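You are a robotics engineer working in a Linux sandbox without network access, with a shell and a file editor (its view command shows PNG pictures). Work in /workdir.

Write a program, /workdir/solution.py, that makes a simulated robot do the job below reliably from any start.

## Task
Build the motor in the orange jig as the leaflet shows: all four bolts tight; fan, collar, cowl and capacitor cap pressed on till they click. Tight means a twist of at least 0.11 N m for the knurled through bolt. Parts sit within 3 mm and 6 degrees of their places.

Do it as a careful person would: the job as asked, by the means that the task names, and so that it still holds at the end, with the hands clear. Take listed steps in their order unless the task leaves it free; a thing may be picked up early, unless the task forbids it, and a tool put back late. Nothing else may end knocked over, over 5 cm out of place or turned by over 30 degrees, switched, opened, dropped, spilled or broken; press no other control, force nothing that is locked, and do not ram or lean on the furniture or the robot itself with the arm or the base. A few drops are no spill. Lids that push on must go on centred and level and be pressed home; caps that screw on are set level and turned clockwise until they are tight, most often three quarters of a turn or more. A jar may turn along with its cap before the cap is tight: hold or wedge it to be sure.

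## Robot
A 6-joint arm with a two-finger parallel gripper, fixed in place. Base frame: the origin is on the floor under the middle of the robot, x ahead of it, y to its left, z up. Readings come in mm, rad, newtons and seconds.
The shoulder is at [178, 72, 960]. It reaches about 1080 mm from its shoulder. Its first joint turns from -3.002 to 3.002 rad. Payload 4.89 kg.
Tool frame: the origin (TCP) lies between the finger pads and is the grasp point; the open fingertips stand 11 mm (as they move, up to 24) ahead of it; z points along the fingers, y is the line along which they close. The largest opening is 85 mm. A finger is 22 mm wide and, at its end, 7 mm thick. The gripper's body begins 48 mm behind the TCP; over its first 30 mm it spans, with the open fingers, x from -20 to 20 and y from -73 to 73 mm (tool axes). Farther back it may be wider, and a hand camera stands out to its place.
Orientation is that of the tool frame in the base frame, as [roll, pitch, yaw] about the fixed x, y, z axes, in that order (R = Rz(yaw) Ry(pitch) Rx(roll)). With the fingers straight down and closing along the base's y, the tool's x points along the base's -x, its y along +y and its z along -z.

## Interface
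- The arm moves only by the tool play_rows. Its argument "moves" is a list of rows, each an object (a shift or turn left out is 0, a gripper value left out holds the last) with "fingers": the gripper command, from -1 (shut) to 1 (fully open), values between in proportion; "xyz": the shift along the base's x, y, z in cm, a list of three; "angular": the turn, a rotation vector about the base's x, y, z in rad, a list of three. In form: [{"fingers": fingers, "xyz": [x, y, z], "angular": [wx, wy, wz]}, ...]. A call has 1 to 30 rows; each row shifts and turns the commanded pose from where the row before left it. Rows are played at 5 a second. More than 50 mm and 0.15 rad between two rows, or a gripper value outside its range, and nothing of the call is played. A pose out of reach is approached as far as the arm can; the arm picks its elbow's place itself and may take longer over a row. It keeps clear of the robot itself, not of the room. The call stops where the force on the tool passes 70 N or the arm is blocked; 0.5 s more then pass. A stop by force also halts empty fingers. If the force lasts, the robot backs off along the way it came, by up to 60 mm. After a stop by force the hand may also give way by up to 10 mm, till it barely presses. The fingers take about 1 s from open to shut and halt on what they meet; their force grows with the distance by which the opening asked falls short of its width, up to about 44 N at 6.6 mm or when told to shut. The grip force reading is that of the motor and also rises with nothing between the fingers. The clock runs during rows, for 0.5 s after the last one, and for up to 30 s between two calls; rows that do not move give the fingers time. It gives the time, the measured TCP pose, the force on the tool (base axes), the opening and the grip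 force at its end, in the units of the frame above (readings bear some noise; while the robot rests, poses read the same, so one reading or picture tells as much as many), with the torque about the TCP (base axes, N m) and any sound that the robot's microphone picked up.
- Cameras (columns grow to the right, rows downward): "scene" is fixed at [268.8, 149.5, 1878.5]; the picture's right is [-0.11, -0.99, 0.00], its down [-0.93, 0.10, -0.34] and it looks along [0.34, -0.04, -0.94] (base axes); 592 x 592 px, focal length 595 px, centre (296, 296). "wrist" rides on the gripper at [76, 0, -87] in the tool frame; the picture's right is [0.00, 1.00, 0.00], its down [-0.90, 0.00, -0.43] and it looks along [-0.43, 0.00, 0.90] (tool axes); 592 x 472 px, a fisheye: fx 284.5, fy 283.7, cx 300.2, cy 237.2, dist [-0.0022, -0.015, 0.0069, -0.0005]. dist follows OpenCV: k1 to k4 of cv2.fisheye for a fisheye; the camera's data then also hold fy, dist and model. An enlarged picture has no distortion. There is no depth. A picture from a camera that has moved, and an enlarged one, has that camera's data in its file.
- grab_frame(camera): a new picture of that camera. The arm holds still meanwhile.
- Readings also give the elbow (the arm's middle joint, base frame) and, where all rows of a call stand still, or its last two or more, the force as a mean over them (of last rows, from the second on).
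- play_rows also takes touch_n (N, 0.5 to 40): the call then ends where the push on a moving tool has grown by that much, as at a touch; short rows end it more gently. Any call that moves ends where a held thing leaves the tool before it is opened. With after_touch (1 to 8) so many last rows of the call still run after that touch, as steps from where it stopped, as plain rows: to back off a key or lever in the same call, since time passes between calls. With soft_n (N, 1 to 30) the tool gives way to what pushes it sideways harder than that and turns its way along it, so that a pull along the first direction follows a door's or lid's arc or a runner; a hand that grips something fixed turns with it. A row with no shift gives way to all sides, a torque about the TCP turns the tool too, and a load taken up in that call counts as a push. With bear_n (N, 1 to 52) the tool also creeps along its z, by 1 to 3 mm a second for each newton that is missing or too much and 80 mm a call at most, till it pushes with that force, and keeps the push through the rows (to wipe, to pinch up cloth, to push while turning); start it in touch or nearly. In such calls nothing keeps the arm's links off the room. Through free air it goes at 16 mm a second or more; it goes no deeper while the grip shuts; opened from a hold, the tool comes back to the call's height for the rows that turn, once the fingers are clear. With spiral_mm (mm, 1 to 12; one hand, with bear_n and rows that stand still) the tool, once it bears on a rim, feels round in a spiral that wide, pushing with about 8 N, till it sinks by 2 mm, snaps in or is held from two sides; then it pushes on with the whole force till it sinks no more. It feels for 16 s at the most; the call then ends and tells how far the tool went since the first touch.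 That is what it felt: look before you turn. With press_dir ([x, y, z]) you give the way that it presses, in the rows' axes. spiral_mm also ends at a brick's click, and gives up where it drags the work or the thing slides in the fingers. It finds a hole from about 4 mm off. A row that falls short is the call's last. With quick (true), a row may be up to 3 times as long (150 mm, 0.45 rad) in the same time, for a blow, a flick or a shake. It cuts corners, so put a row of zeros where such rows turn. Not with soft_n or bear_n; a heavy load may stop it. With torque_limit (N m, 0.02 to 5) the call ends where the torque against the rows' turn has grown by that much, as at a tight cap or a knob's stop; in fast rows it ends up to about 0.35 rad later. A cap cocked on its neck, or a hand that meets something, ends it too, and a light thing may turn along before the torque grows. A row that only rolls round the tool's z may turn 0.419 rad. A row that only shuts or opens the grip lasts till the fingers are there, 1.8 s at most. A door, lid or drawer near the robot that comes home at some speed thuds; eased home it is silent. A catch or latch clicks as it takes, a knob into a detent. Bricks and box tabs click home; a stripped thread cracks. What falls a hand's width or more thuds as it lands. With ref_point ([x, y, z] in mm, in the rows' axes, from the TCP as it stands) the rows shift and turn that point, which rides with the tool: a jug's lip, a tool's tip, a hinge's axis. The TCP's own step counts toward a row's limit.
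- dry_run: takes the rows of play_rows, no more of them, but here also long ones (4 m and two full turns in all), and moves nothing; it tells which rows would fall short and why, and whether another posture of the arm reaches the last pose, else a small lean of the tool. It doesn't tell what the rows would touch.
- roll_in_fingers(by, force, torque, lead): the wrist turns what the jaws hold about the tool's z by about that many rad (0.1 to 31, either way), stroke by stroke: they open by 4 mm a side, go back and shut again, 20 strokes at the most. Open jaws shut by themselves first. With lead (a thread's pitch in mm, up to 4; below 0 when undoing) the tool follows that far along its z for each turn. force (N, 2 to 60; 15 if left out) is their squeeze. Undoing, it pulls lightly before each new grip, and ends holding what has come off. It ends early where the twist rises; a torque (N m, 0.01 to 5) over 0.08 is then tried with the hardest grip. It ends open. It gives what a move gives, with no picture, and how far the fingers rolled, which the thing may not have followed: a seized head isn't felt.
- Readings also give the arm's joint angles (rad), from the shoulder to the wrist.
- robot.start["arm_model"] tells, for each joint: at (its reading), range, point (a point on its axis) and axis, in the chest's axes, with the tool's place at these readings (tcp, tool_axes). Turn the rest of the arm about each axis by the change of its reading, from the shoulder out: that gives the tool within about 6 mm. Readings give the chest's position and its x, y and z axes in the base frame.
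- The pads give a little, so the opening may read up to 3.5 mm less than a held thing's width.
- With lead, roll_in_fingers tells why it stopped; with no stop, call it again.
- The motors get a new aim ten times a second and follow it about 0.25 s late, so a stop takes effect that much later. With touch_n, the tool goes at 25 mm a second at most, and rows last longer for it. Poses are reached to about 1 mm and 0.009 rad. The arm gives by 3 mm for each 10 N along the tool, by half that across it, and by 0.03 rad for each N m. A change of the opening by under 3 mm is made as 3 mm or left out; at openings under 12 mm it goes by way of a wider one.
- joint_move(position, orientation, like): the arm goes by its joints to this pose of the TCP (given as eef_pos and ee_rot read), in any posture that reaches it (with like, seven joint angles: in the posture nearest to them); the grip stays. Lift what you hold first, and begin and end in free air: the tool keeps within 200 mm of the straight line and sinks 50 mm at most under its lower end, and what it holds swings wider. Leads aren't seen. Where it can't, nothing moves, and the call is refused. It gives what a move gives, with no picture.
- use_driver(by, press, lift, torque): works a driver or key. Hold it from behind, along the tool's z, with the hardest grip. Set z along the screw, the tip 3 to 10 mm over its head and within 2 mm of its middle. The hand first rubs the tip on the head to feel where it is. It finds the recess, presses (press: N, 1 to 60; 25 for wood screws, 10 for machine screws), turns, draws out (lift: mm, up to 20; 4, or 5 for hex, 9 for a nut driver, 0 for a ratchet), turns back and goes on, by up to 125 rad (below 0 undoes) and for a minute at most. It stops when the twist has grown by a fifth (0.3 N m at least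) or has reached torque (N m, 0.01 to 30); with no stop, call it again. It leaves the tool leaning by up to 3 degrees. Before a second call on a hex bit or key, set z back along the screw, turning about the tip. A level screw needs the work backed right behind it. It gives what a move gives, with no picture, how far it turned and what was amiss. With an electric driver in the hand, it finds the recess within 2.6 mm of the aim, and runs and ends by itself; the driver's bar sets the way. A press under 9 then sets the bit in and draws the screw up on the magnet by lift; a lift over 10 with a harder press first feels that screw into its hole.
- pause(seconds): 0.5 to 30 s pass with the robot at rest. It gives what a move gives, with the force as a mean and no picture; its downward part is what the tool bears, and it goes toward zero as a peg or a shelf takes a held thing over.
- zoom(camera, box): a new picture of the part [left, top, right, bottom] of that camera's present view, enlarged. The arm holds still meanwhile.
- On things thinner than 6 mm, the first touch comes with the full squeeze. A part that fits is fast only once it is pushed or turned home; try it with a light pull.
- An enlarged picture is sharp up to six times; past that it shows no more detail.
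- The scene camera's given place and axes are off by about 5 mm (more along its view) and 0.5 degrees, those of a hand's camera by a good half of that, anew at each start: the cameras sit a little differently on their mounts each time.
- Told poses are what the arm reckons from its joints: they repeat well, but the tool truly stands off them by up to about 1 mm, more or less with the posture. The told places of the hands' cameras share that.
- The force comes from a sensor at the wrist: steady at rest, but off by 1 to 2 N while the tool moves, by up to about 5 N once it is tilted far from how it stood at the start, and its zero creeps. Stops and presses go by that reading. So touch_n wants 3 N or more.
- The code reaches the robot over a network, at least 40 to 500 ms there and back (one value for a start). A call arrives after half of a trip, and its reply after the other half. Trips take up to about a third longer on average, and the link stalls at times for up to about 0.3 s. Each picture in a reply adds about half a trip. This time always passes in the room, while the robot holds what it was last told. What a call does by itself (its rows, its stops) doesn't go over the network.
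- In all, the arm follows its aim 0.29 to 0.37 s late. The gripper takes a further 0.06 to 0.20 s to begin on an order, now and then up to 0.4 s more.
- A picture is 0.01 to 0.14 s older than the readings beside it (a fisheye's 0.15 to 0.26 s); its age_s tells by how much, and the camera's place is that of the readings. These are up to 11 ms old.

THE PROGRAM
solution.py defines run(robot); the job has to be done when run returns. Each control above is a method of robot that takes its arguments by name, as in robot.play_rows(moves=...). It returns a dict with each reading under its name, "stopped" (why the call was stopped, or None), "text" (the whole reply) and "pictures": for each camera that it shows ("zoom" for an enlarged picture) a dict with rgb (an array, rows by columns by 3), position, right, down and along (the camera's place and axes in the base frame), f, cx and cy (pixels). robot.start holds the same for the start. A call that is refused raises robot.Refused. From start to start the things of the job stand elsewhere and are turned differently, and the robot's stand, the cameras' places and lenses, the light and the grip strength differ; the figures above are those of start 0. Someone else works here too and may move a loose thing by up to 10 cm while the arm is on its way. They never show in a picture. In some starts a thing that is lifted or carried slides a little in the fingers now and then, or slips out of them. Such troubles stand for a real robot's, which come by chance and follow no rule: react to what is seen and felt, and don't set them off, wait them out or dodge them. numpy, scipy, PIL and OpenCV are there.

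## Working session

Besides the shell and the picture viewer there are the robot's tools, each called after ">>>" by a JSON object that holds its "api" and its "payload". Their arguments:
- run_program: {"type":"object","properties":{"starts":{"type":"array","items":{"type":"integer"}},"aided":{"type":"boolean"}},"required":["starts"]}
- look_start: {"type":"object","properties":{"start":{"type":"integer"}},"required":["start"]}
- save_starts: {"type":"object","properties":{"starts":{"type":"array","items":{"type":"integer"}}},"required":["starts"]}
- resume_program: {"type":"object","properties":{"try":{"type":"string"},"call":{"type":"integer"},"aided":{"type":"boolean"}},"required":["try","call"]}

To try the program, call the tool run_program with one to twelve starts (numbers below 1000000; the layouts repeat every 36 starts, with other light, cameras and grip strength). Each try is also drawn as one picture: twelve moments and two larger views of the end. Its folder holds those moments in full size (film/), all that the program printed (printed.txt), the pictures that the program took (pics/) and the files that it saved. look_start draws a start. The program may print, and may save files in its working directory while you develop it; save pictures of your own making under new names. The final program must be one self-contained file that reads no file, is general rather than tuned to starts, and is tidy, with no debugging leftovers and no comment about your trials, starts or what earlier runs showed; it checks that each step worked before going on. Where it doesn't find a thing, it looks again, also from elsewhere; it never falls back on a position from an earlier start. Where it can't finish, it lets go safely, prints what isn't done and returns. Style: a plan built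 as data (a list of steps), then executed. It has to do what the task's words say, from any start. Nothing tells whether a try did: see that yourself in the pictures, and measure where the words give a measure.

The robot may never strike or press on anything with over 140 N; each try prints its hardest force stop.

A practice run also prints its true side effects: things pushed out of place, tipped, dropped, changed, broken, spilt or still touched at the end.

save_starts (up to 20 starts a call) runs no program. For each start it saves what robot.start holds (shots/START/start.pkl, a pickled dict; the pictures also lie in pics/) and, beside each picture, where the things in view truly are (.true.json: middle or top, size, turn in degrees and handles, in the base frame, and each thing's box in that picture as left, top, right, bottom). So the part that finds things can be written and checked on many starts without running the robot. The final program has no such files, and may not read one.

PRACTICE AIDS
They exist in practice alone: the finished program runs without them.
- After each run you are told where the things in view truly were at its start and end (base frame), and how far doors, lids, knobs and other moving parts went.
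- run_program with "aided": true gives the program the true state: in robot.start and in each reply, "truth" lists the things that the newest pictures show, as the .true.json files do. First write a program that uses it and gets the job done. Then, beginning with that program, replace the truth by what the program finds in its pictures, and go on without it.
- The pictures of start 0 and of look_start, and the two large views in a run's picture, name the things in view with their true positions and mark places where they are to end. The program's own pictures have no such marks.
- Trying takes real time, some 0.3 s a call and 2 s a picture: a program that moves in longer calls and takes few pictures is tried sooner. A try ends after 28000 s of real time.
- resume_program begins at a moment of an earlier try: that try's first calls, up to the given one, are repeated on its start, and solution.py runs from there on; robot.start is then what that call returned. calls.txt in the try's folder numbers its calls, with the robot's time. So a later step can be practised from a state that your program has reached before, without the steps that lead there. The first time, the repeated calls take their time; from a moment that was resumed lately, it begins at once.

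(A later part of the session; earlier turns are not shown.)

```bash
cd /workdir && cat src/g_hands.py
```

```text
from f_eye import *  # dev

# ---------------------------------------------------------------- handling

# The pitches and offsets of grasps, the handiest first.
END_STYLES = [(0, 0), (0.25, 0), (-0.25, 0), (0, 4.5), (0, -4.5), (0.5, 0), (-0.5, 0), (0.25, 4), (-0.25, -4),
              (0.75, 0), (-0.75, 0)]
SIDE_STYLES = [(0.785, 0), (0.6, 0), (0.95, 0), (1.2, 0), (1.5, 0), (-1.2, 0), (-0.95, 0), (-0.7, 0)]
PRESS_FORCES = (13, 21, 29, 37, 45, 52)
TURNS = np.arange(24) * np.pi / 12


def alike(shape, at):
    """The poses in which the shape looks as it does in this one."""
    return [at @ upright([0, 0, 0], yaw) for yaw in (np.arange(0, 6.28, shape.period) if shape.period else TURNS)]


def likeliest(misses):
    """Where to try for a hole next, after these places were tried in vain."""
    aims = grid(4, 0.33)
    odds = np.exp(-np.linalg.norm(aims, axis=1))
    for miss in misses:
        odds *= 1 - 0.9 * np.exp(-(np.linalg.norm(aims - miss, axis=1) / 1.2) ** 2)
    return aims[odds.argmax()]


class Hands:
    """Takes, carries and sets down the things on the bench."""

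    def __init__(self, arm, eye, bench):
        self.arm, self.eye, self.bench = arm, eye, bench
        self.held = self.grasp = self.in_hand = self.home = self.gripped = None

    # -- moving

    def within_reach(self, tool):
        inward = -unit((tool[:3, 3] - self.arm.shoulder) * [1, 1, 0])
        return next((near for near in (shifted(tool, d * inward) for d in range(0, 300, 4)) if self.arm.reaches(near)), tool)

    def lowest(self, way, balls, gap):
        """For each pose of the way, the least height of the tool that leaves this gap."""
        swept, others = carried(balls, way), self.bench.others(self.held)
        low = gap - self.bench.headroom(swept)
        high = low + 384

        def free(lift):
            return self.bench.room(swept + lift[:, None, None] * [0, 0, 1, 0], others, gap) >= gap

        high = np.where(free(low), low, high)
        for _ in range(6):
            middle = (low + high) / 2
            clear = free(middle)
            low, high = np.where(clear, low, middle), np.where(clear, middle, high)
        return high + [step[2, 3] for step in way]

    def travel(self, goal, opening=None):
        """Goes to the goal clear of everything. A part is carried low, and round things rather than over them."""
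        arm = self.arm
        balls = hand_balls(max(arm.opening, opening or 0), tip_ahead(min(arm.opening, opening or FULL_OPENING)))
        across = (goal[:3, 3] - arm.place) * [1, 1, 0]
        swing = np.linalg.norm(turn_vector(goal[:3, :3] @ arm.tool[:3, :3].T))
        straight = arm.way(goal, int(max(np.linalg.norm(across) / 18, 6 * swing, 2)))
        if self.held is None:
            height = max(self.lowest(straight, balls, 20).max(), arm.place[2], goal[2, 3])
            route = [self.within_reach(shifted(step, (height - step[2, 3]) * UP)) for step in straight]
        else:
            hull = apply(self.in_hand, self.held.shape.hull())
            balls = np.vstack([balls, np.c_[hull, np.zeros(len(hull))]])
            bulges = np.linalg.norm(across) * np.array([0, 0.15, -0.15, 0.3, -0.3, 0.5, -0.5])
            route = min((self.carry_route(straight, balls, bulge * unit(np.cross(UP, across))) for bulge in bulges),
                        key=lambda option: option[0])[1]
        arm.follow([route[:1], route[1:], [goal]], step=25 if self.held else 45, opening=opening)

    def carry_route(self, straight, balls, bulge):
        """The way, bent sideways by the bulge and following the heights of the things below: (cost, poses)."""
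        way = [shifted(step, np.sin(s) * bulge) for step, s in zip(straight, np.linspace(0, np.pi, len(straight)))]
        least = self.lowest(way, balls, 14)
        apart = np.abs(np.subtract.outer(*[np.arange(len(way))] * 2))
        heights = (least - 45 * np.maximum(apart - 1, 0)).max(1)
        way = [shifted(step, (height - step[2, 3]) * UP) for step, height in zip(way, heights)]
        route = [self.within_reach(step) for step in way]
        places = np.array([step[:3, 3] for step in route])
        astray = np.linalg.norm(places - [step[:3, 3] for step in way], axis=1) + 50 * ~self.bench.spans(places, 50)
        lengths = np.linalg.norm(np.gradient(places[:, :2], axis=0), axis=1)
        return (lengths * (self.bench.headroom(carried(balls, route)) + 20 + 10 * astray)).sum(), route

    def rise(self, by):
        self.arm.follow([[self.within_reach(shifted(self.arm.tool, by * UP))]], step=15)

    # -- looking

    def look_at(self, thing, margin):
        reach = max(thing.shape.radius, thing.shape.height / 2)
        return self.eye.look(thing.middle, reach + margin, self.bench.screens(thing, self.held))

    def locate(self, thing, span, propped=FLAT):
        """Measures afresh where a resting thing is; tells whether it was found within the span."""
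        view, shape = self.look_at(thing, span + 6), thing.shape
        at, share = best_fit([view], shape, search([view], shape, [thing.at], span), FLAT)
        if propped and share < 0.8:
            raised = search([view], shape, [shifted(thing.at, z * UP) for z in range(-2, 16, 2)], span, keep=3)
            other, better = best_fit([view], shape, raised, PROPPED)
            if better > share + 0.1:
                at, share = other, better
        self.seen("locate", view, thing, at, share)  # dev
        thing.astray = share < (0.4 if shape.slender else 0.47)
        if not thing.astray:
            thing.at = at
        return not thing.astray

    def in_sight(self, thing):
        """Whether most of the thing can be seen from where the camera is."""
        eye, points = (self.arm.tool @ self.eye.mount)[:3, 3], thing.shape.edges[:, :3]
        screens = [(self.arm.tool, finger_solids(self.arm.opening)), *self.bench.screens(thing)]
        return screened(screens, apply(thing.at, points), eye).mean() < 0.4

    def check_hold(self, doubtful=False):
        """Measures afresh how the part sits in the fingers, in which it may have slid or turned. A picture tells
        little of how far off a slender part is, so short of doubt that is taken to slide downward only."""
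        thing, tool, shape = self.held, self.arm.tool, self.held.shape
        if abs(self.arm.opening - self.gripped) > 2.5:
            raise Trouble(f"the {thing.kind} has slipped in the fingers")
        earlier, thing.at = thing.at, tool @ self.in_hand
        view, axes = self.look_at(thing, 12), tool[:3, :3]
        at, share = fit([view], shape, thing.at, (0.3, 0.6, 0.15, 0.003, 0.002, 0.01), axes, (5, 3, 2))
        if share < 0.8:
            pads, best = apply(tool, [0, 0, tip_ahead(self.gripped) - 5]), share + 0.12
            lever = np.linalg.norm(apply(at, shape.edges[:, :3]) - pads, axis=1).max()
            guesses = [nudged(at, np.array([0, 0, 0, 0, tilt, 0]), pads, axes)
                       for tilt in np.linspace(-0.2, 0.2, 2 * int(0.13 * lever) + 3)]
            guesses += [at @ upright([0, 0, 0], twist) for twist in np.arange(-12, 13) * 0.03 if shape.period]
            if shape.slender and not doubtful and share > 0.35:
                ways, play = unit(UP + thing.at[:3, :3] @ earlier[2, :3])[None], 0.5
            else:
                ways, play = axes[:, [0, 2]].T, 2.0
            for guess in search([view], shape, guesses, 10, ways, keep=4):
                slid, better = fit([view], shape, guess, play * np.array([1, 1, 1, 0.008, 0.02, 0.02]), axes)
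                self.seen("hold-loose", view, thing, slid, better)  # dev
                if better - 0.5 * lean_of(inverse(thing.at) @ slid) > best:
                    at, share, best = slid, better, better
        self.seen("hold", view, thing, at, share)  # dev
        if share < min(0.25, 0.5 * view.edges_of(shape, at)[2]):
            raise Trouble(f"the {thing.kind} is not seen in the fingers")
        thing.at, self.in_hand = at, inverse(tool) @ at
        return view

    def drift(self, view, mark):
        """The shift by which a fixed thing seems off its place in this picture, from the arm's present posture."""
        view.screens = view.screens[:1] + self.bench.screens(mark)
        at, share = fit([view], mark.shape, mark.at, (1, 1, 0.2, 0.002, 0.002, 0.005), reaches=(6, 3, 2))
        self.seen("mark", view, mark, at, share)  # dev
        enough = np.clip(1.2 * view.edges_of(mark.shape, at)[2], 0.15, 0.5)
        return at @ inverse(mark.at) if share > enough else np.eye(4)

    # -- choosing a grasp

    def needs_pinch(self, thing):
        """A thin part that lies flat can only be nipped by the pads' corners."""
        return thing.shape.height < 3 and not self.bench.on_rest(thing)

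    def grasps(self, thing, pitch, aside):
        if thing.lying:
            return [Grasp(azimuth, pitch, *grip) for grip in SIDE_GRIPS[thing.kind] for azimuth in TURNS]
        width, height = END_GRIPS[thing.kind]
        if self.needs_pinch(thing):
            return [Grasp(azimuth, pitch, width, HEADROOM + 0.3, aside=3.5 * np.sign(pitch) * np.cos(pitch))
                    for azimuth in TURNS if abs(pitch) > 0.4]
        return [Grasp(azimuth, pitch, width, height, aside=aside) for azimuth in (TURNS[::12] if thing.kind == "stator" else TURNS)]

    def merit(self, grasp, at, others):
        """How good the grasp is with the part at this pose; below zero if it won't do."""
        tool = at @ grasp.hand
        if tilt_of(tool) > 1.2 or not self.arm.reaches(shifted(tool, 15 * UP)):
            return -1.0
        balls = carried(grasp.balls, [backed(tool, back) for back in (0, 15, 40, 80, 115)])
        gap = self.bench.room(balls, others, 6).min()
        if gap < 0.7 or self.bench.headroom(balls).min() < HEADROOM:
            return -1.0
        return gap + 9 - 3 * tilt_of(tool) - 0.2 * abs(grasp.aside) - 0.6 * abs(self.arm.roll(tool))

    def choose_grasp(self, thing, seats, release, others=None, suits=lambda grasp: True):
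        """The best grasp that has room both where the part is and `release` over one of the seats, with that seat."""
        others, best = self.bench.others(thing) if others is None else others, (0, None, None)
        for style in SIDE_STYLES if thing.lying else END_STYLES:
            options = [(self.merit(grasp, thing.at, others), grasp) for grasp in self.grasps(thing, *style) if suits(grasp)]
            for here, grasp in sorted(options, key=lambda option: -option[0])[:5 if thing.shape.period else 2]:
                if here > 0:
                    there = [self.merit(grasp, shifted(seat, release * UP), others) for seat in seats]
                    worth = here + max(there) - (4 if thing.lying and grasp.width < 10 else 0)
                    if max(there) > 0 and worth > best[0]:
                        best = worth, grasp, seats[np.argmax(there)]
            if best[0] > 24:
                break
        return best[1:]

    # -- taking and putting

    def standoff(self, thing, grasp):
        """How far back along its axis the tool is clear of the part."""
        tool = thing.at @ grasp.hand
        top = apply(thing.at, thing.shape.hull())[:, 2].max()
        return (top - carried(grasp.balls, [tool])[0, :, 2].min() + 8) / -tool[2, 2]

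    def straddle(self, thing, grasp):
        """Brings the open fingers down on both sides of the part."""
        arm, back = self.arm, min(self.standoff(thing, grasp), 70)
        self.travel(self.within_reach(backed(thing.at @ grasp.hand, back + 45)), grasp.opening)
        if not self.locate(thing, 10):
            raise Trouble(f"the {thing.kind} is not where it was")
        arm.move(self.within_reach(backed(thing.at @ grasp.hand, back)), step=25)
        if self.in_sight(thing) and not self.locate(thing, 3):
            raise Trouble(f"the {thing.kind} is not where it was")
        tool = thing.at @ grasp.hand
        snug = grasp.opening - grasp.width < 3
        for aside in (0, 0.6, -0.6, 0, 1.2, -1.2) if snug else (0, 0):
            start = shifted(backed(tool, back), aside * tool[:3, 1])
            arm.trim(start, 0.35 if snug else 0.7)
            touched = arm.feel((tool[2, 3] - arm.place[2]) / tool[2, 2] * tool[:3, 2], 7, 5)
            if not touched or arm.place[2] < tool[2, 3] + 2:
                return
            arm.move(start, step=10)
        thing.astray = True
        raise Trouble(f"the fingers met something beside the {thing.kind}")

    def take(self, thing, grasp):
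        arm = self.arm
        self.straddle(thing, grasp)
        if self.needs_pinch(thing):
            arm.feel(-4 * UP, 3, 1)
            arm.set_opening(grasp.width + 2)
            arm.set_opening(grasp.width - 2)
        arm.set_opening(0)
        if abs(arm.opening - grasp.width + 1) > 3:
            arm.set_opening(grasp.opening)
            thing.astray = True
            raise Trouble(f"the fingers missed the {thing.kind}")
        self.held, self.grasp, self.home, self.gripped, arm.loaded = thing, grasp, thing.at, arm.opening, True
        miss = inverse(arm.tool) @ thing.at @ grasp.hand
        self.in_hand = pose(miss[:3, 3] * [1, 0, 1], turn(turn_vector(miss[:3, :3]) * [0, 1, 0])) @ inverse(grasp.hand)
        self.rise(thing.socket + 14)
        self.check_hold()

    def over(self, seat, height):
        """The tool pose that holds the part this high over its seat."""
        return shifted(seat, height * UP) @ inverse(self.in_hand)

    def above(self, seat):
        """How high the held part is over its seat."""
        return (self.arm.tool @ self.in_hand)[2, 3] - seat[2, 3]

    def lower(self, seat, entry, release, mark=None):
        """Carries the part over its seat and lowers it to `release` or less, feeling for the way in below `entry`.
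        `mark` is a thing that the seat belongs to and that is to be seen from there."""
        arm, misses = self.arm, []
        self.travel(self.over(seat, entry + 14))
        view = self.check_hold()
        if mark:
            seat = self.drift(view, mark) @ seat
        for attempt in range(14):
            start = shifted(self.over(seat, entry + 6), likeliest(misses))
            arm.move(start, step=12)
            arm.trim(start)
            arm.feel(-(entry + 8.5) * UP, 8 if self.grasp.width > 39 else 6, 3)
            self.note("lowered", self.above(seat), (arm.tool @ self.in_hand - seat)[:2, 3], arm.force)  # dev
            if self.above(seat) > release and attempt % 3 == 0:
                self.check_hold(doubtful=attempt > 3)
            if self.above(seat) <= release:
                return
            misses.append((arm.tool @ self.in_hand - seat)[:3, 3] * [1, 1, 0])
            arm.shift((entry + 6 - self.above(seat)) * UP, 10)
        raise Trouble(f"the {self.held.kind} does not go in")

    def release(self):
        self.held, self.arm.loaded = None, False
        self.arm.set_opening(self.grasp.opening)

    def let_go(self, seat):
        thing = self.held
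        self.release()
        thing.at = seat
        self.arm.follow([[self.within_reach(backed(self.arm.tool, min(self.standoff(thing, self.grasp), 70) + 25))]], step=15)

    def press(self, thing, seat):
        """Pushes on the part's top with the fingertips, harder and harder, until it clicks."""
        arm, others, clicks = self.arm, self.bench.others(thing), self.arm.clicks
        grasp = max((Grasp(azimuth, 0, 2, thing.shape.height) for azimuth in TURNS),
                    key=lambda grasp: self.merit(grasp, seat, others))
        if self.merit(grasp, seat, others) < 0:
            raise Trouble(f"there is no room to press the {thing.kind}")
        start = backed(seat @ grasp.hand, 18)
        self.travel(start, grasp.opening)
        arm.trim(start)
        arm.feel(-21 * UP, 5, 3)
        self.note("touched", arm.place[2] - start[2, 3] + 18)  # dev
        for force in PRESS_FORCES:
            if arm.clicks > clicks or arm.place[2] > start[2, 3] - 10:
                break
            arm.play([row()] * 4, bear_n=force)
            self.note("pressed", force, arm.place[2] - start[2, 3] + 18, arm.force)  # dev
        arm.shift(20 * UP, 10)
        self.rise(25)

    def put_back(self):
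        """Sets the held part down where it came from; failing that, on an open place, by feel alone."""
        arm, thing = self.arm, self.held
        self.rise(20)
        try:
            self.lower(self.home, thing.socket + 30, max(thing.socket - 15, 0) or 45)
        except Dropped:
            raise
        except Trouble:
            at = arm.tool @ self.in_hand
            lowest = apply(at, thing.shape.hull())[:, 2].min()
            spot = self.bench.open_spots(thing, arm.shoulder)[0]
            self.travel(shifted(arm.tool, spot - [at[0, 3], at[1, 3], lowest - 50]))
            arm.feel(-70 * UP, 6, 4)
        self.let_go(arm.tool @ self.in_hand)

    def withdraw(self):
        """After a trouble: puts back what is still held, and lifts the hand clear."""
        arm, thing = self.arm, self.held
        if thing:
            arm.rest(1.0)
            thing.at, thing.astray = arm.tool @ self.in_hand, True
            if arm.opening > max(self.gripped - 6, self.gripped / 2):
                self.put_back()
            else:
                self.release()
        self.rise(max(self.bench.table + 200 - arm.place[2], 30))
```

```bash
cd /workdir && cat src/h_scout.py
```

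```text
from g_hands import *  # dev

# ---------------------------------------------------------------- looking for things

SOUGHT = ["rack", "rear shield", "front shield", "stator", "cowl", "fan", "capacitor", "rotor", "bearing", "bearing",
          "washer", "sleeve", "cap", "collar"]
STATIONS = [(150, -135), (150, 135), (150, 400), (-90, 400), (-90, 135), (-90, -135), (-90, -400), (150, -400)]
# Each further round of looking comes from another side and asks less of a match.
ROUNDS = [(0.0, 0.66), (0.9, 0.58), (-0.9, 0.5), (2.2, 0.47)]
# Heading, slant and tilt of the views of the jig from which the camera's mount is measured.
MOUNT_VIEWS = [(0, 0.3, 0), (1.5, 0.3, 0), (-1.5, 0.3, 0), (0, 0.75, 0.45), (0, -0.15, -0.45), (0, -0.05, 0), (1, 0.7, 0.4)]


def find_jig(arm, eye):
    """The jig's rough pose, with x away from the robot."""
    start, scene = arm.tool, arm.robot.start["pictures"]["scene"]
    levels = (start[2, 3] - 450, start[2, 3] - 100)
    for swing in (0, 0.7, -0.7, 1.4, -1.4):
        if swing:
            arm.move(shifted(upright([0, 0, 0], swing) @ start, 100 * UP))
            scene = arm.robot.grab_frame(camera="scene")["pictures"]["scene"]
        at, share = jig_in(View(scene, told_pose(scene)), levels)
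        if share < 0.7:
            at, share = jig_in(eye.look(apply(arm.tool @ eye.mount, [0, 0, 300]), 600), levels)
        if share > 0.6:
            bearing = np.arctan2(*(at[:3, 3] - arm.shoulder)[1::-1])
            return upright(at[:3, 3], bearing + wrap(yaw_of(at) - bearing, QUARTER))
    raise Trouble("the jig is not to be seen")


class Scout:
    """Finds out where the things on the bench are."""

    def __init__(self, hands):
        self.hands, self.arm, self.eye, self.bench = hands, hands.arm, hands.eye, hands.bench

    def go_and_see(self, point, height, heading):
        """Moves the camera this high over the table, to where it sees the point as steeply as the arm allows."""
        point = np.array([point[0], point[1], self.bench.table])
        outward = np.arctan2(*(point - self.arm.shoulder)[1::-1])
        tools = [self.eye.viewpoint(point, height, outward + share * wrap(heading - outward), slant, tilt)
                 for slant, tilt in ((0.2, 0), (0.35, 0), (0.45, 0.15), (0.6, 0.3), (0.75, 0.45), (0.9, 0.6))
                 for share in (1, 0.5)]
        balls = hand_balls(FULL_OPENING, tip_ahead(FULL_OPENING))
        free = [tool for tool in tools if self.arm.reaches(tool) and self.hands.lowest([tool], balls, 20)[0] <= tool[2, 3]]
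        if free or height > 450:
            self.hands.travel(free[0] if free else self.hands.within_reach(tools[-1]), FULL_OPENING)
        else:
            self.go_and_see(point, height + 60, heading)

    def measure_jig(self):
        """Finds the jig exactly, and with it the table's height and the true mount of the camera."""
        bench, jig = self.bench, self.bench.one("jig")
        self.go_and_see(jig.middle, 390, yaw_of(jig.at))
        at, share = jig_in(self.eye.look(jig.middle, 160), (bench.table - 70, bench.table + 70))
        if share < 0.4:
            raise Trouble("the jig is not where it seemed to be")
        at = upright(at[:3, 3], yaw_of(jig.at) + wrap(yaw_of(at) - yaw_of(jig.at), QUARTER))
        middle, views = apply(at, [0, 0, 20]), []
        for heading, slant, tilt in MOUNT_VIEWS:
            tool = self.eye.viewpoint(middle, 260 * np.cos(slant), yaw_of(at) + heading, slant, tilt)
            self.hands.travel(self.hands.within_reach(tool))
            views.append(self.eye.look(middle, 100))
        fix, at, share = calibrate(views, jig.shape, at)
        self.hands.note("calibrated", fix[:3, 3], at[:3, 3], share)  # dev
        if share < 0.6:
            raise Trouble("the views of the jig do not agree")
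        self.eye.mount = self.eye.mount @ fix
        jig.at, bench.frame, bench.table = at, at, at[2, 3]

    def candidates(self, view, thing, feet):
        """Poses, at these heights over the table, in which the thing may be in this picture; the likeliest first."""
        shape, bench, found = thing.shape, self.bench, []
        postures = [False, True] if thing.astray and shape.toppled else [shape.slender]
        for foot in {0, *feet, REST_HEIGHT * (thing.kind == "washer")}:
            for lying in postures:
                colours = shape.toppled[3] if lying else shape.colours
                size, top = max(outer for _, _, outer, _ in colours), colours[0][0] * UP
                apart = thing.astray and not foot
                spots = view.spots(colours, bench.table + foot, np.clip(size / 18, 1, 3), 25, apart)
                free = [place for score, place in spots if score > (0.15 if apart else 0.3) and bench.spans(place)
                        and view.shows(place[None] + top, 12)[0] and bench.gap(place + top) > 1
                        and (foot not in feet or bench.gap(place) < 3)]
                for place in free[:2 if thing.kind == "rotor" else 4]:
                    at, share = examine(view, shape, place, lying)
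                    found.append((likeness(view, shape, at, share) - 0.15 * (foot in feet), at))
        return [at for worth, at in sorted(found, key=lambda item: -item[0])[:3] if worth > 0.3]

    def recognise(self, wide, thing, feet, sure):
        """Looks closely at the thing's candidates. Returns the pose and picture of one that is surely it, or None."""
        shape, best = thing.shape, (sure, None)
        for thing.at in self.candidates(wide, thing, feet):
            close = self.hands.look_at(thing, 30 if thing.kind == "washer" else 12)
            at, share = best_fit([close], shape, search([close], shape, [thing.at], 3), FLAT)
            worth = likeness(close, shape, at, share)
            if 0.2 < worth < 0.78 and (thing.lying or thing.astray):
                other, share = prop_up([close], shape, at, self.bench.table)
                if likeness(close, shape, other, share) > worth + 0.08:
                    at, worth = other, likeness(close, shape, other, share) - 0.04
            self.hands.seen("scan", close, thing, at, worth)  # dev
            if worth > best[0] and close.edges_of(shape, at)[2] > 0.5 and self.bench.admits(shape, at):
                best = worth, (at, close)
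            if best[0] > 0.8:
                break
        return best[1]

    def scan(self, point, height, heading, sought, sure, feet=()):
        """Looks round the point for the sought things, and moves those it recognises to the bench."""
        bench, unsure = self.bench, []
        self.go_and_see(point, height, heading)
        wide = self.eye.look(np.array([point[0], point[1], bench.table]), 0.72 * height)
        for thing in list(sought):
            wide.screens = wide.screens[:1] + bench.screens()
            found = self.recognise(wide, thing, feet, sure)
            if found:
                sought.remove(thing)
                self.enter(thing, *found)
                flat = lean_of(thing.at) < 0.01 and (thing.at[2, 3] < bench.table + 1 or bench.on_rest(thing))
                if thing.kind == "stator" or thing.loose and not flat:
                    unsure.append(thing)
        for thing in unsure:
            if not self.size_up(thing):
                thing.astray = True
                bench.things.remove(thing)
                sought.append(thing)
        return wide

    def enter(self, thing, at, view):
        """Puts a thing that was found on the bench, with what belongs to it."""
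        bench = self.bench
        thing.at, thing.astray, thing.socket, thing.loose = at, False, 0.0, thing.kind != "rack"
        bench.things.append(thing)
        if thing.kind == "rack":
            for slot in RACK_SLOTS:
                bench.add("bolt", at @ pose([*slot, RACK_FLOOR]), True, BOLT_SOCKET)
        if thing.kind == "washer" and abs(at[2, 3] - bench.table - REST_HEIGHT) < 3:
            bench.things = bench.others(*bench.all("rest"))
            view.screens = view.screens[:1] + bench.screens()
            rest, share = examine(view, SHAPES["rest"], np.r_[at[:2, 3], bench.table], False)
            self.hands.seen("rest", view, Thing("rest", rest), rest, share)  # dev
            bench.add("rest", rest, False)

    def size_up(self, thing):
        """Measures a thing from several sides, since it may rest on others or be the other way round.
        Tells whether it is what it seemed to be."""
        shape, table = thing.shape, self.bench.table
        views, bearing = [], np.arctan2(*(thing.middle - self.arm.shoulder)[1::-1])
        for turned in (0.0, 1.1, -1.1):
            self.go_and_see(thing.middle - 35 * level(bearing + turned), thing.middle[2] - table + 205, bearing + turned)
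            views.append(self.hands.look_at(thing, 20))
        at, share = thing.at, 0.0
        for first in range(3):
            if share < 0.52:
                at, share = max((at, share), prop_up(views[first:] + views[:first], shape, at, table), key=lambda item: item[1])
        flat = laid_flat(shape, at, table)
        if np.linalg.norm(apply(at, shape.hull()) - apply(flat, shape.hull()), axis=1).max() < 3:
            at, share = best_fit(views, shape, [flat], FLAT)
        for view in views: self.hands.seen("size", view, thing, at, share)  # dev
        thing.at = at
        return share > 0.4

    def sweep(self, sought):
        """Goes over the whole table until the sought things and the leaflet are found."""
        bench, views = self.bench, []
        for turned, sure in ROUNDS:
            for station in STATIONS:
                if not sought and bench.all("leaflet"):
                    return
                view = self.scan(apply(bench.frame, [*station, 0]), 390, yaw_of(bench.frame) + turned, sought, sure)
                views = views[-1:] + [view]
                if len(views) > 1 and not bench.all("leaflet"):
                    leaflet = leaflet_in(views, bench.frame)
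                    if leaflet is not None:
                        bench.add("leaflet", leaflet, False)
            for thing in sought:
                thing.astray = thing.kind != "rack"
        if sought:
            raise Trouble("not to be seen: " + ", ".join(thing.kind for thing in sought))

    def survey(self):
        self.bench.things = self.bench.all("jig")
        self.sweep([Thing(kind, None) for kind in SOUGHT])

    def find_again(self, thing, seat=None):
        """Looks for a part that is astray: on its seat, round where it was last known, then everywhere."""
        bench, last, middle = self.bench, thing.at, thing.middle
        bearing = np.arctan2(*(middle - self.arm.shoulder)[1::-1])
        for expected in (seat, self.hands.home if thing.socket else None):
            if expected is not None and np.linalg.norm((expected - last)[:2, 3]) < 25:
                thing.at = expected
                self.go_and_see(thing.middle, thing.middle[2] - bench.table + 260, bearing)
                if self.hands.locate(thing, 4, PROPPED):
                    return
        bench.things.remove(thing)
        sought = [thing]
        try:
            for turned, sure in ROUNDS[:3]:
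                if sought:
                    self.scan(middle, 350, bearing + turned, sought, sure, bench.ledges(middle))
            self.sweep(sought)
        finally:
            if sought:
                thing.at = last
                bench.things.append(thing)
```

```bash
cd /workdir && cat src/i_job.py; sed -n 130,185p src/b_shapes.py
```

```text
from h_scout import *  # dev

# ---------------------------------------------------------------- the plan


@dataclass
class Step:
    """action: the method of Job that does it. A part's seat lies at `offset`, turned by `yaw`, in the frame of the
    step named by `on`. It can first meet something `entry` over its seat, and may be let go `release` over it."""
    action: str
    name: str
    kind: str = ""
    on: str = ""
    offset: tuple = (0, 0, 0)
    entry: float = 0.0
    release: float = 2.0
    yaw: float = 0.0
    mark: str = ""


PLAN = [
    Step("measure", "jig"),
    Step("survey", "parts"),
    Step("clear", "room in the jig"),
    Step("place", "front shield", "front shield", "jig", (0, 0, 34), entry=7),
    Step("place", "front bearing", "bearing", "front shield", (0, 0, 13), entry=5, release=3.5),
    Step("place", "stator", "stator", "front shield", (0, 0, 8), entry=8, yaw=-QUARTER),
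    Step("stand", "rotor upright in the rack", "rotor"),
    Step("place", "rotor", "rotor", "front shield", (0, 0, -27), entry=56, release=20, mark="stator"),
    Step("place", "sleeve", "sleeve", "rotor", (0, 0, 88), entry=70, release=14),
    Step("place", "rear bearing", "bearing", "rotor", (0, 0, 107), entry=51, release=6),
    Step("place", "washer", "washer", "rotor", (0, 0, 116), entry=42, release=6),
    Step("place", "rear shield", "rear shield", "stator", (0, 0, 68), entry=55),
    *(Step("place", f"bolt {k + 1}", "bolt", "rear shield", (*hole, -69.2), entry=78, release=20, mark="rear shield")
      for k, hole in enumerate(BOLT_HOLES)),
    *(Step("tighten", f"bolt {k} tight", on=f"bolt {k}") for k in (1, 3, 2, 4)),
    Step("press", "fan", "fan", "rear shield", (0, 0, 22.8), entry=32, release=5),
    Step("press", "collar", "collar", "rear shield", (0, 0, 45), entry=11, release=5),
    Step("press", "cowl", "cowl", "rear shield", (0, 0, 2.8), entry=52, release=6, mark="rear shield"),
    Step("place", "capacitor", "capacitor", "stator", (*CUP, 9), entry=25, release=8),
    Step("press", "capacitor cap", "cap", "capacitor", (0, 0, 48), entry=8, release=3.5),
    Step("leave", "hands clear"),
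]
TRIES = 7
# A bolt: the grip that clears the shaft, the twist (N m), the thread's pitch and its length (rad).
BOLT_GRIP, BOLT_TWIST, BOLT_PITCH, BOLT_THREAD = (14.8, 87), 0.18, 0.8, 8 * np.pi


class Job:
    """Carries out the steps of the plan; each can be tried again after a trouble."""

    def __init__(self, robot):
        self.arm = Arm(robot)
        self.eye = Eye(self.arm)
        self.bench = self.hands = self.scout = self.seat = None
        self.parts = {}

    def do(self, step):
        """Tries the step until it has worked; returns whether it did."""
        self.seat = None
        for attempt in range(TRIES):
            try:
                if attempt:
                    self.recover(step)
                getattr(self, step.action)(step)
                return True
            except (Trouble, self.arm.robot.Refused) as trouble:
                print(f"{step.name}: {trouble}")
        return False

    def recover(self, step):
        if self.hands:
            self.hands.withdraw()
            for thing in [thing for thing in self.bench.things if thing.astray]:
                self.scout.find_again(thing, self.seat if thing is self.parts.get(step.name) else None)

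    def give_up(self):
        """Puts down what is held and lifts the hand clear, as far as that can be done."""
        for _ in range(3 if self.hands else 0):
            try:
                return self.hands.withdraw()
            except (Trouble, self.arm.robot.Refused) as trouble:
                print(f"letting go: {trouble}")

    # -- getting ready

    def measure(self, step):
        self.bench = Bench(find_jig(self.arm, self.eye))
        self.hands = Hands(self.arm, self.eye, self.bench)
        self.scout = Scout(self.hands)
        self.scout.measure_jig()
        self.parts[step.name] = self.bench.one("jig")

    def survey(self, step):
        self.scout.survey()

    def clear(self, step):
        """The rotor may lie where the motor is to stand."""
        rotor = self.bench.one("rotor")
        if np.abs(apply(inverse(self.bench.frame) @ rotor.at, rotor.shape.hull())[:, :2]).max(1).min() < 75:
            self.stand(step)

    def stand(self, step):
        """Stands the rotor in the rack's hole, long end up, where it can be taken from above."""
        hands, rotor, rack = self.hands, self.bench.one("rotor"), self.bench.one("rack")
        if not rotor.lying:
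            return
        self.scout.go_and_see(rack.at[:3, 3], 230, yaw_of(self.bench.frame))
        hands.locate(rack, 4)
        rack.astray, self.parts[step.name] = False, rotor
        seats = alike(rotor.shape, rack.at @ pose([0, 0, RACK_FLOOR]))
        self.bring(rotor, seats, ROTOR_SOCKET, 25, lambda grasp: grasp.width > 40 and 0 < grasp.pitch < 1, rack)
        hands.let_go(self.seat)
        if not hands.locate(rotor, 3):
            raise Trouble("the rotor does not stand in the rack")
        rotor.socket = ROTOR_SOCKET

    # -- moving parts

    def open_places(self, thing):
        """Poses on free parts of the table, from which the part is easy to take."""
        spots = self.bench.open_spots(thing, self.arm.shoulder)
        if thing.lying:
            return [on_its_side(thing.shape, spot, np.arctan2(*(spot - self.arm.shoulder)[1::-1]) + turned)
                    for spot in spots for turned in np.r_[TURNS[5:10], -TURNS[5:10]]]
        return [upright(spot, yaw) for spot in spots for yaw in TURNS]

    def set_aside(self, thing, choose):
        """Moves a part to an open place, with a grasp from `choose`; returns whether there was one."""
        grasp, place = choose(thing, self.open_places(thing), 1.0)
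        if grasp:
            self.hands.note("aside", thing.kind, grasp.pitch, grasp.width)  # dev
            self.hands.take(thing, grasp)
            self.hands.lower(place, 0.0, 6.0)
            self.hands.let_go(place)
            thing.socket = 0.0
            if not self.hands.locate(thing, 10):
                raise Trouble(f"the {thing.kind} did not stay where it was put")
        return bool(grasp)

    def make_room(self, thing, seats, release, suits=lambda grasp: True):
        """Chooses a grasp and a seat, and first sets aside the loose parts that would be in the way."""
        hands, bench, ends = self.hands, self.bench, np.array([thing.middle, seats[0][:3, 3]])
        away = {other: np.linalg.norm(ends - other.middle, axis=1).min()
                for other in bench.others(thing) if other.loose and not other.socket}
        near = sorted((other for other in away if away[other] < 220), key=away.get)
        for cleared in [[]] + [[other] for other in near[:5]] + [near]:
            grasp, seat = hands.choose_grasp(thing, seats, release, bench.others(thing, *cleared), suits)
            if grasp and not cleared:
                return grasp, seat
            if grasp and all(self.set_aside(other, hands.choose_grasp) for other in cleared
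                             if min(hands.merit(grasp, at, [other]) for at in (thing.at, shifted(seat, release * UP))) < 0):
                return hands.choose_grasp(thing, seats, release, bench.others(thing), suits)
        return None, None

    def bring(self, thing, seats, entry, release, suits=lambda grasp: True, mark=None):
        """Takes the part and lowers it onto one of the seats, by way of an open place if no grasp suits both."""
        grasp, seat = self.make_room(thing, seats, release, suits)
        if not grasp and not thing.socket and self.set_aside(thing, self.make_room):
            grasp, seat = self.make_room(thing, seats, release, suits)
        if not grasp:
            thing.astray = not thing.socket
            raise Trouble(f"there is no room to take the {thing.kind}")
        self.seat = seat
        self.hands.note("grasp", thing.kind, grasp.pitch, grasp.aside, grasp.width)  # dev
        self.hands.take(thing, grasp)
        self.hands.lower(seat, entry, release, mark)

    # -- assembling

    def part_and_seats(self, step):
        if step.name not in self.parts:
            free = [thing for thing in self.bench.all(step.kind) if thing.loose]
            self.parts[step.name] = min(free, key=lambda thing: np.linalg.norm(thing.middle - self.bench.frame[:3, 3]))
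        thing = self.parts[step.name]
        return thing, alike(thing.shape, self.parts[step.on].at @ upright(step.offset, step.yaw))

    @staticmethod
    def sits(thing, seat, proud=0.0):
        """Whether the part was last seen on this seat, or no more than `proud` over it."""
        x, y, z = (thing.at - seat)[:3, 3]
        turned = wrap(yaw_of(thing.at) - yaw_of(seat), thing.shape.period) if thing.shape.period else 0.0
        slack = 3.0 if thing.shape.slender else 1.6
        level_enough = lean_of(thing.at) < min(0.07, 2 / thing.shape.radius)
        return np.hypot(x, y) < 2.4 and -slack < z < slack + proud and level_enough and abs(turned) < 0.07

    def accept(self, thing, seat):
        """Checks that the part sits on its seat, and notes where exactly."""
        if not self.sits(thing, seat):
            self.hands.note("askew", (thing.at - seat)[:3, 3], lean_of(thing.at))  # dev
            raise Trouble(f"the {thing.kind} does not sit right")
        yaw = yaw_of(seat) + (wrap(yaw_of(thing.at) - yaw_of(seat), thing.shape.period) if thing.shape.period else 0.0)
        thing.at, thing.loose = upright(np.r_[thing.middle[:2], seat[2, 3]], yaw), False

    def put_on(self, thing, seats, step):
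        self.bring(thing, seats, step.entry, step.release, mark=self.parts.get(step.mark))
        felt_home = abs(self.hands.above(self.seat)) < 2.2
        self.hands.let_go(self.seat)
        thing.socket = step.entry
        if not (felt_home and self.hands.locate(thing, 3) or self.hands.locate(thing, 3, PROPPED)):
            raise Trouble(f"the {thing.kind} is not on its seat")

    def place(self, step):
        thing, seats = self.part_and_seats(step)
        if thing.kind == "rotor":
            self.stand(step)
        if not self.sits(thing, seats[0]):
            self.put_on(thing, seats, step)
        self.accept(thing, seats[0])

    def tighten(self, step):
        """Rolls the bolt's head between the fingers until its thread is used up and the twist is reached."""
        arm, hands, bolt = self.arm, self.hands, self.parts[step.on]
        bolt.at = upright(bolt.at[:3, 3], np.arctan2(*(bolt.middle - arm.shoulder)[1::-1]))
        hands.straddle(bolt, Grasp(0.0, 0.0, *BOLT_GRIP))
        for _ in range(4):
            reply = arm.note(arm.robot.roll_in_fingers(by=31, force=15, torque=BOLT_TWIST, lead=BOLT_PITCH))
            turned = min(reply.get("fingers rolled", 0.0), BOLT_THREAD - bolt.turned)
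            bolt.at, bolt.turned = shifted(bolt.at, -BOLT_PITCH * turned / (2 * np.pi) * UP), bolt.turned + turned
            if reply["stopped"]:
                break
        hands.rise(40)
        if "torque asked" not in (reply["stopped"] or ""):
            raise Trouble("the bolt does not come tight")
        if bolt.turned < 0.75 * BOLT_THREAD:
            raise Trouble("the bolt binds before its head is down")

    def press(self, step):
        """Puts the part on, and presses it until it has clicked."""
        arm, hands = self.arm, self.hands
        thing, seats = self.part_and_seats(step)
        clicks = sum(earlier.action == "press" for earlier in PLAN[:PLAN.index(step) + 1])
        if arm.clicks < clicks:
            self.put_on(thing, seats, step)
            if not self.sits(thing, seats[0], step.release):
                raise Trouble(f"the {thing.kind} does not sit right")
        if arm.clicks < clicks:
            hands.press(thing, self.seat)
        if arm.clicks < clicks:
            raise Trouble(f"the {thing.kind} does not click")
        thing.at = self.seat  # dev
        hands.locate(thing, 3, PROPPED)  # dev
        hands.note("FINAL", (thing.at - self.seat)[:3, 3])  # dev
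        thing.at, thing.loose, thing.astray = self.seat, False, False

    def leave(self, step):
        self.hands.rise(80)


def run(robot):
    job = Job(robot)
    for done, step in enumerate(PLAN):
        print_step(job, step)  # dev
        if not job.do(step):
            job.give_up()
            print("Not done: " + ", ".join(step.name for step in PLAN[done:]))
            return
    print("The motor is built.")
    "leaflet": Shape(
        [line((0, -200, 0), (0, 200, 0), 30), line((163, -200, 260), (163, 200, 260), 30)]
        + [line((8, y, 13), (155, y, 247), 20) for y in (-210, 210)],
        [block(0, 26 * (k + 1), 163 - 16.3 * k, 210, (163, 0)) for k in range(10)], [], period=2 * np.pi),
    "front shield": Shape(
        [square(8, 42, 34), fourfold(ring(8, 2.8, (33, 33))), ring(18, 20), ring(18, 16.8), ring(13, 7)],
        [block(0, 8, 42, 42, corner=6), drum(0, 13, 20)] + [drum(0, 14, 2, 38 * level(k * QUARTER)[:2]) for k in range(4)],
        [(8, 24, 39, "pale"), (13, 0, 4, "not pale"), (8, 58, 66, "not pale")], period=QUARTER),
    "rear shield": Shape(
        [square(3.2, 46, 37), square(8, 42, 34), fourfold(ring(8, 3, (33, 33)), ring(8, 2.4, (38, 0))),
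         ring(20, 5.95), ring(20, 19)],
        [block(0, 3.2, 46, 46, corner=7), block(0, 8, 42, 42, corner=6), drum(0, 20, 20)],
        [(8, 24, 39, "pale"), (20, 8, 17, "pale"), (20, 0, 4, "not pale"), (8, 62, 70, "not pale")], period=QUARTER),
    "stator": Shape(
        [square(68, 42, 34), fourfold(ring(68, 3, (33, 33))), ring(68, 34), ring(34, 15.5, CUP), ring(34, 14.3, CUP)],
        [block(0, 68, 42, 42, corner=6), drum(0, 34, 15.5, CUP), block(0, 53, 7, 22, (-49, 0))]
        + [drum(0, 74, 2, 38 * level(k * QUARTER)[:2]) for k in range(4)],
        [(68, 35, 41, "teal"), (66, 0, 30, "not teal")], period=2 * np.pi),
    "cowl": Shape(
        [square(37.5, 45.5, 34), ring(56.5, 18),
         fourfold(*(ring(37.5, r, arc=(0.22, QUARTER - 0.22)) for r in (29.5, 32.8, 36, 39.3)))],
        [block(0, 37.5, 45.5, 45.5, corner=10), drum(0, 57.5, 18)],
        [(57.5, 0, 16, "teal"), (37.5, 40, 45, "teal"), (37.5, 62, 70, "not teal")], period=QUARTER),
    "fan": Shape(
        [ring(21.8, 4.1), ring(21.8, 10.05), ring(1.8, 34.05)], [drum(0, 1.8, 34), drum(0, 21.8, 10)],
        [(4, 14, 32, "pale"), (2, 37, 43, "not pale"), (21.8, 0, 3, "not pale")]),
    "rotor": Shape(
        [ring(z, r) for z, r in ((1.2, 3.7), (2.7, 4.7), (51, 17.3), (54, 20.3), (84.9, 20.4), (88, 17.4), (88, 4.7),
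                                 (125.7, 4.6), (155.6, 3.95), (157.7, 2.65))],
        [drum(2.7, 125.7, 4.7), drum(54, 84.9, 20.3), drum(51, 88, 17.3), drum(1.2, 155.6, 3.8), drum(0, 157.7, 2.6)],
        [(88, 7, 16, "grey"), (70, 27, 33, "not grey")], [(4.75, 4, 48), (20.3, 55, 84), (4.7, 90, 123), (3.85, 128, 154)],
        toppled=(69, 20.4, 0.0, [(24, 0, 16, "grey"), (24, 31, 38, "not grey")])),
    "bearing": Shape(
        [ring(9, r) for r in (5.9, 7.62, 11.76, 14.2)], [drum(0, 9, 15)],
        [(9, 8.4, 11, "red"), (9, 12.6, 14.2, "not red"), (9, 0, 6.6, "not red")]),
    "washer": Shape(
        [ring(2, 5.3), ring(2, 12), ring(0, 12)], [drum(0, 2, 12)],
        [(2, 6.1, 7.4, "red"), (2, 8, 11, "red"), (2, 14, 17, "not red"), (2, 0, 3, "not red")]),
    "sleeve": Shape(
        [ring(19, 5.9), ring(19, 8.02), ring(0, 8)], [drum(0, 19, 8)],
        [(19, 6, 7.8, "brass"), (19, 0, 4, "dark"), (19, 14, 18, "not brass")], [(8, 2, 17)],
        toppled=(9.5, 8, 0.0, [(8, 0, 7, "brass"), (8, 15, 19, "not brass")])),
    "collar": Shape(
        [ring(9, 4.92), ring(9, 8.52), ring(8.2, 4.1), ring(0, 8.5)], [drum(0, 9, 8.5)],
        [(9, 5, 7.8, "black"), (9, 0, 3.5, "dark"), (5, 12, 16, "not grey")], [(8.5, 1.5, 7.5)]),
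    "cap": Shape(
        [ring(14.3, 12), ring(12.8, 13.5), ring(0, 13.5)], [drum(0, 12.8, 13.5), drum(0, 14.3, 12)],
        [(14.3, 0, 11, "black"), (7, 18, 22, "not grey")], [(13.5, 2, 11)]),
    "capacitor": Shape(
        [ring(55, 9.2), ring(53.5, 10.6), ring(48, 12.5), ring(42, 12.5), ring(34, 12.5), ring(0, 12.5)],
        [drum(0, 48, 12.5), drum(0, 53.5, 10.6), drum(0, 55, 9.2)],
        [(55, 0, 8, "grey"), (55, 19, 23, "not grey")], [(12.5, 4, 46)],
        toppled=(24, 12.5, 0.0, [(12.5, 0, 9, "grey"), (12.5, 34, 40, "not grey")])),
    "bolt": Shape(
        [ring(93.1, 6.57), ring(92.1, 7.32), ring(80.8, 7.37), ring(14.2, 2.4, least=36), ring(0, 2.45, least=36)],
        [drum(0, 81, 2.3), drum(80.8, 92.1, 7.35), drum(80.8, 93.1, 6.55)],
```

```bash
cd /workdir && cat devsol.py devrun.py sm.sh ed.py rv.py t20.py build.py; cat faults.json; ls runs | tail -20
```

```text
import os,sys; os.environ['OPENBLAS_NUM_THREADS']='1'; sys.path.insert(0,'/workdir')
from devrun import run
"""dev harness: counts calls, keeps overlays, logs"""
import os,pickle,time,sys,builtins,traceback
from dev import *
import i_job
cv2.setNumThreads(1)
def log(*a):
    with open('log.txt','a') as f: builtins.print(*[np.round(x,2) if isinstance(x,(float,np.floating)) else x for x in a],file=f)
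class Counted:
    def __init__(self,robot,n=0): self.r=robot; self.n=n; self.start=robot.start; self.truth=[]
    def __getattr__(self,name):
        f=getattr(self.r,name)
        if not callable(f) or isinstance(f,type): return f
        def call(**k):
            self.n+=1; out=f(**k)
            if out.get('truth'):
                self.truth=out['truth']; watch(self,out['truth'])
            if name not in('zoom','grab_frame'):
                odd={a:b for a,b in out.items() if a not in ('pictures','text','truth','clock','eef_pos','ee_rot','wrist_torque','grasp_force','joint angles','elbow','chest position','chest axes','stopped','wrist_force','width','mean force') and 'allow' not in a}
                log('      #%d %.0fs %s %s'%(self.n,out['clock'],name[:5],{a:b for a,b in k.items() if a!='moves'} or ''),np.round(out['eef_pos'],1),'F',out['wrist_force'],'w',out['width'],odd or '',(out['stopped'] or '')[:70])
            return out
        return call
def true_error(truth,thing,at):
    mid=apply(at,[11.5*(thing.kind=='stator'),0,thing.shape.height/2])
    c=[t for t in truth if NAMES.get(t['name'])==thing.kind]
    if not c: return ''
    t=min(c,key=lambda t:np.linalg.norm(mid-t['centre']))
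    return 'ERR %s tilt %s'%((mid-t['centre']).round(1),t.get('tilt'))
def seen(self,what,view,thing,at,share):
    n=self.arm.robot.n
    log(f'   #{n} {what} {thing.kind}: moved',at[:3,3]-thing.at[:3,3],np.degrees(turn_vector(at[:3,:3]@thing.at[:3,:3].T)).round(1),'share %.2f'%share,'at',(at[:3,3]-self.bench.table*UP).round(1),true_error(self.arm.robot.truth,thing,at) if what!='hold-loose' else '')
    if what!='hold-loose' and (what!='scan' or share>.45): cv2.imwrite(f'o_{n:03d}_{what}_{thing.kind.replace(" ","_")}_{id(view)%97}.jpg',draw(view,thing.shape,at),[1,88])
    if what in('hold','locate','size') and share<.62:
        os.makedirs('v',exist_ok=True)
        pickle.dump((cv2.imencode('.png',view.rgb)[1],view.f,view.centre,view.camera,view.screens,thing.kind,thing.at,at,self.arm.tool),open(f'v/{n:03d}_{what}.pkl','wb'))
def loadview(path):
    png,f,c,cam,scr,kind,at0,at,tool=pickle.load(open(path,'rb'))
    return View(dict(rgb=cv2.imdecode(png,1),f=f,cx=c[0]+.5,cy=c[1]+.5),cam,scr),kind,at0,at,tool
Hands.seen=seen
Hands.note=lambda self,*a: log('  ',*a)
T0=time.time()
def print_step(job,step):
    log(f'== {step.name} at call {job.arm.robot.n}, clock {job.arm.reply["clock"]}, real {time.time()-T0:.0f}, cpu {time.process_time():.0f}')
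    NOW.update(job=job,step=step)
    r=job.arm.robot; job.arm.robot=None
    os.makedirs('j',exist_ok=True); pickle.dump((job,r.n),open(f'j/{step.name.replace(" ","_")}.pkl','wb')); job.arm.robot=r
i_job.print_step=print_step
def both(*a): log('!!',*a); builtins.print(*a)
i_job.print=both
LAST={}; NOW={}
def watch(robot,truth):
    for t in truth:
        if t['name'] in('ball bearing','knurled through bolt'): continue
        c=np.array(t['centre'],float); old=LAST.get(t['name'])
        job=NOW.get('job'); step=NOW.get('step')
        if old is not None and np.linalg.norm(c-old[0])>4 and job and job.hands and NAMES.get(t['name'])!=step.kind and not(job.hands.held and job.hands.held.kind==NAMES.get(t['name'])):
            log('   ** moved',t['name'],old[0],'(call %d) ->'%old[1],c,'call',robot.n)
        LAST[t['name']]=c,robot.n
import json,re
m=re.search(r'start(\d+)',os.getcwd())
CONF=json.load(open('/workdir/faults.json')).get(m.group(1),{}) if m and os.path.exists('/workdir/faults.json') else {}
_travel,_play,_rise=Hands.travel,Arm.play,Hands.rise
def drop_at(self,share):
    def play(arm,rows,**o):
        Arm.play=_play; k=max(1,int(share*len(rows))); some=[dict(r) for r in rows[:k+2]]
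        some[k-1]['fingers']=finger_command(min(self.gripped+14,85)); arm.loaded=False
        arm.play(some); arm.set_opening(0); arm.loaded=True
        log('   ** dropped on purpose at',(arm.tool@self.in_hand)[:3,3]-self.bench.table*UP)
        raise Dropped('a part slipped out of the fingers')
    Arm.play=play
def due(self):
    step=NOW.get('step'); todo=CONF.get('drop',{}).get(step.name,[]) if step else []
    return todo if self.held and self.held.kind==step.kind else []
def travel(self,goal,opening=None):
    if due(self) and due(self)[0]>0: drop_at(self,due(self).pop(0))
    _travel(self,goal,opening)
def rise(self,by):
    if due(self) and due(self)[0]<0: drop_at(self,-due(self).pop(0))
    _rise(self,by)
Hands.travel,Hands.rise=travel,rise
if CONF.get('drop'): i_job.TRIES=10
def run(robot):
    i_job.PLAN[:]=[s for s in i_job.PLAN if not any(re.search(p,s.name) for p in CONF.get('skip',[]))]
    if CONF.get('until'): i_job.PLAN[:]=i_job.PLAN[:[s.name for s in i_job.PLAN].index(CONF['until'])+1]
    try: i_job.run(Counted(robot))
    except Exception as e:
        log(traceback.format_exc()); log('!! CRASH',repr(e)); builtins.print('CRASH',repr(e)[:100])
#!/bin/bash
# sm.sh RUN : troubles and progress of each try of a batch
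for d in $(ls -d /workdir/runs/$1_start* | sort -V); do echo "--- $(basename $d): $(grep '^==' $d/log.txt | tail -1 | cut -c4-)"; awk '/^ *#[0-9]+ /{match($0,/#[0-9]+/); n=substr($0,RSTART,RLENGTH)} /^!!/{print "  " n " " substr($0,4,110)}' $d/log.txt | uniq -f1 -c | sed 's/^ *//' ; done
def sub(f,a,b,c=1):
    f=f if '/' in f or '.' in f else __import__('glob').glob('/workdir/src/'+f+'_*.py')[0]
    s=open(f).read(); assert s.count(a)>=1,(f,a); open(f,'w').write(s.replace(a,b,c))
def between(f,a,b,new):
    f=f if '/' in f or '.' in f else __import__('glob').glob('/workdir/src/'+f+'_*.py')[0]
    s=open(f).read(); i=s.index(a); j=s.index(b,i) if b else len(s); open(f,'w').write(s[:i]+new+s[j:])
"""runview(run_dir, call) -> View with the calibrated camera; loadjob(run_dir, step)"""
import json,re,os
from devrun import *
def loadjob(run,step):
    job=pickle.load(open(f'/workdir/runs/{run}/j/{step}.pkl','rb'))[0]
    for t in job.bench.things if job.bench else []: t.__dict__.setdefault('turned',0.)
    return job
def runview(run,call,screens=()):
    d=f'/workdir/runs/{run}'
    zooms=[int(l.split()[0]) for l in open(d+'/calls.txt') if 'zoom' in l]
    f=sorted(glob.glob(d+'/pics/*_zoom.json'),key=lambda p:int(os.path.basename(p).split('_')[0]))[zooms.index(call)]
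    pic=json.load(open(f)); pic['rgb']=cv2.imread(f[:-4]+'png')[:,:,::-1].copy()
    pos=None
    for l in open(d+'/log.txt'):
        m=re.match(r'\s+#(\d+) \d+s .*?\[\s*(\S+)\s+(\S+)\s+(\S+)\s*\] F .* w (\S+)',l)
        if m and int(m.group(1))<call: pos=[float(m.group(k)) for k in (2,3,4)]; w=float(m.group(5))
    j0=loadjob(run,'jig'); j1=loadjob(run,'parts')
    tool=pose(pos,told_pose(pic)[:3,:3]@j0.eye.mount[:3,:3].T)
    return View(pic,tool@j1.eye.mount,[(tool,finger_solids(w)),*screens])
from rv import *
import time
job=loadjob('032_start8','bolt_1'); h=job.hands; b=job.bench; arm=job.arm
bolt=min(b.all('bolt'),key=lambda t:np.linalg.norm(t.middle-b.frame[:3,3]))
tip=np.array([691.1,431.,b.table+2.4]); mid=np.array([646,439,745.]); d=np.arctan2(*(mid-tip)[1::-1])
bolt.at=on_its_side(bolt.shape,np.r_[tip[:2],b.table]+86.3*level(d),d); bolt.socket=0
print(apply(inverse(b.frame)@bolt.at,[[0,0,0],[0,0,93]]).round(1))
others=b.others(bolt)
for style in SIDE_STYLES:
    out=[]
    for g in h.grasps(bolt,*style):
        tool=bolt.at@g.hand
        if tilt_of(tool)>1.2: continue
        balls=carried(g.balls,[backed(tool,k) for k in (0,15,40,80,115)])
        out.append('%d:%s%.0f/%.1f'%(np.degrees(tilt_of(tool)),'' if arm.reaches(tool) else 'X',b.room(balls,others,6).min(),b.headroom(balls).min()))
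    print(style,' '.join(out))
"""Concatenates src/*.py into one self-contained file."""
import glob,re,sys
out=[open('/workdir/src/head.txt').read().rstrip('\n')]
for f in sorted(glob.glob('/workdir/src/[a-z]_*.py')):
    lines=[l for l in open(f).read().split('\n') if not l.rstrip().endswith('# dev')]
    out.append('\n'.join(lines).strip('\n'))
text=out[0]+'\n'+'\n\n\n'.join(out[1:])+'\n'
open(sys.argv[1] if len(sys.argv)>1 else '/workdir/solution.py','w').write(text)
{"8": {"skip": ["tight|fan|collar|cowl|capac"], "drop": {"bolt 1": [0.5, 0.3], "bolt 2": [-0.9, 0.7], "bolt 3": [0.6], "bolt 4": [0.4, 0.2]}}, "5": {"skip": ["tight|fan|collar|cowl|capac"], "drop": {"bolt 1": [0.3], "bolt 2": [0.55], "bolt 3": [-0.6, 0.45], "bolt 4": [0.7]}}, "4": {"skip": ["bolt|fan|collar|cowl"], "drop": {"sleeve": [0.5, 0.7, 0.3], "washer": [-0.9, 0.5, 0.7], "capacitor": [0.5, 0.3, 0.7]}}, "14": {"skip": ["bolt|fan|collar|cowl"], "drop": {"sleeve": [0.7, 0.4, 0.55], "washer": [0.4, 0.6], "capacitor": [0.65, 0.4, -0.9], "capacitor cap": [0.6, 0.4]}}, "6": {"skip": ["bolt|fan|collar|cowl"], "drop": {"rotor upright in the rack": [0.5, 0.3], "rotor": [-0.9, 0.5], "capacitor": [0.5]}}, "2": {"until": "sleeve", "drop": {"rotor": [0.5, 0.3, 0.65]}}}032_start12
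032_start13
032_start14
032_start15
032_start17
032_start18
032_start19
032_start2
032_start4
032_start6
032_start8
033_start48
034_start48
035_start48
036_start14
036_start2
036_start4
036_start5
036_start6
036_start8
```

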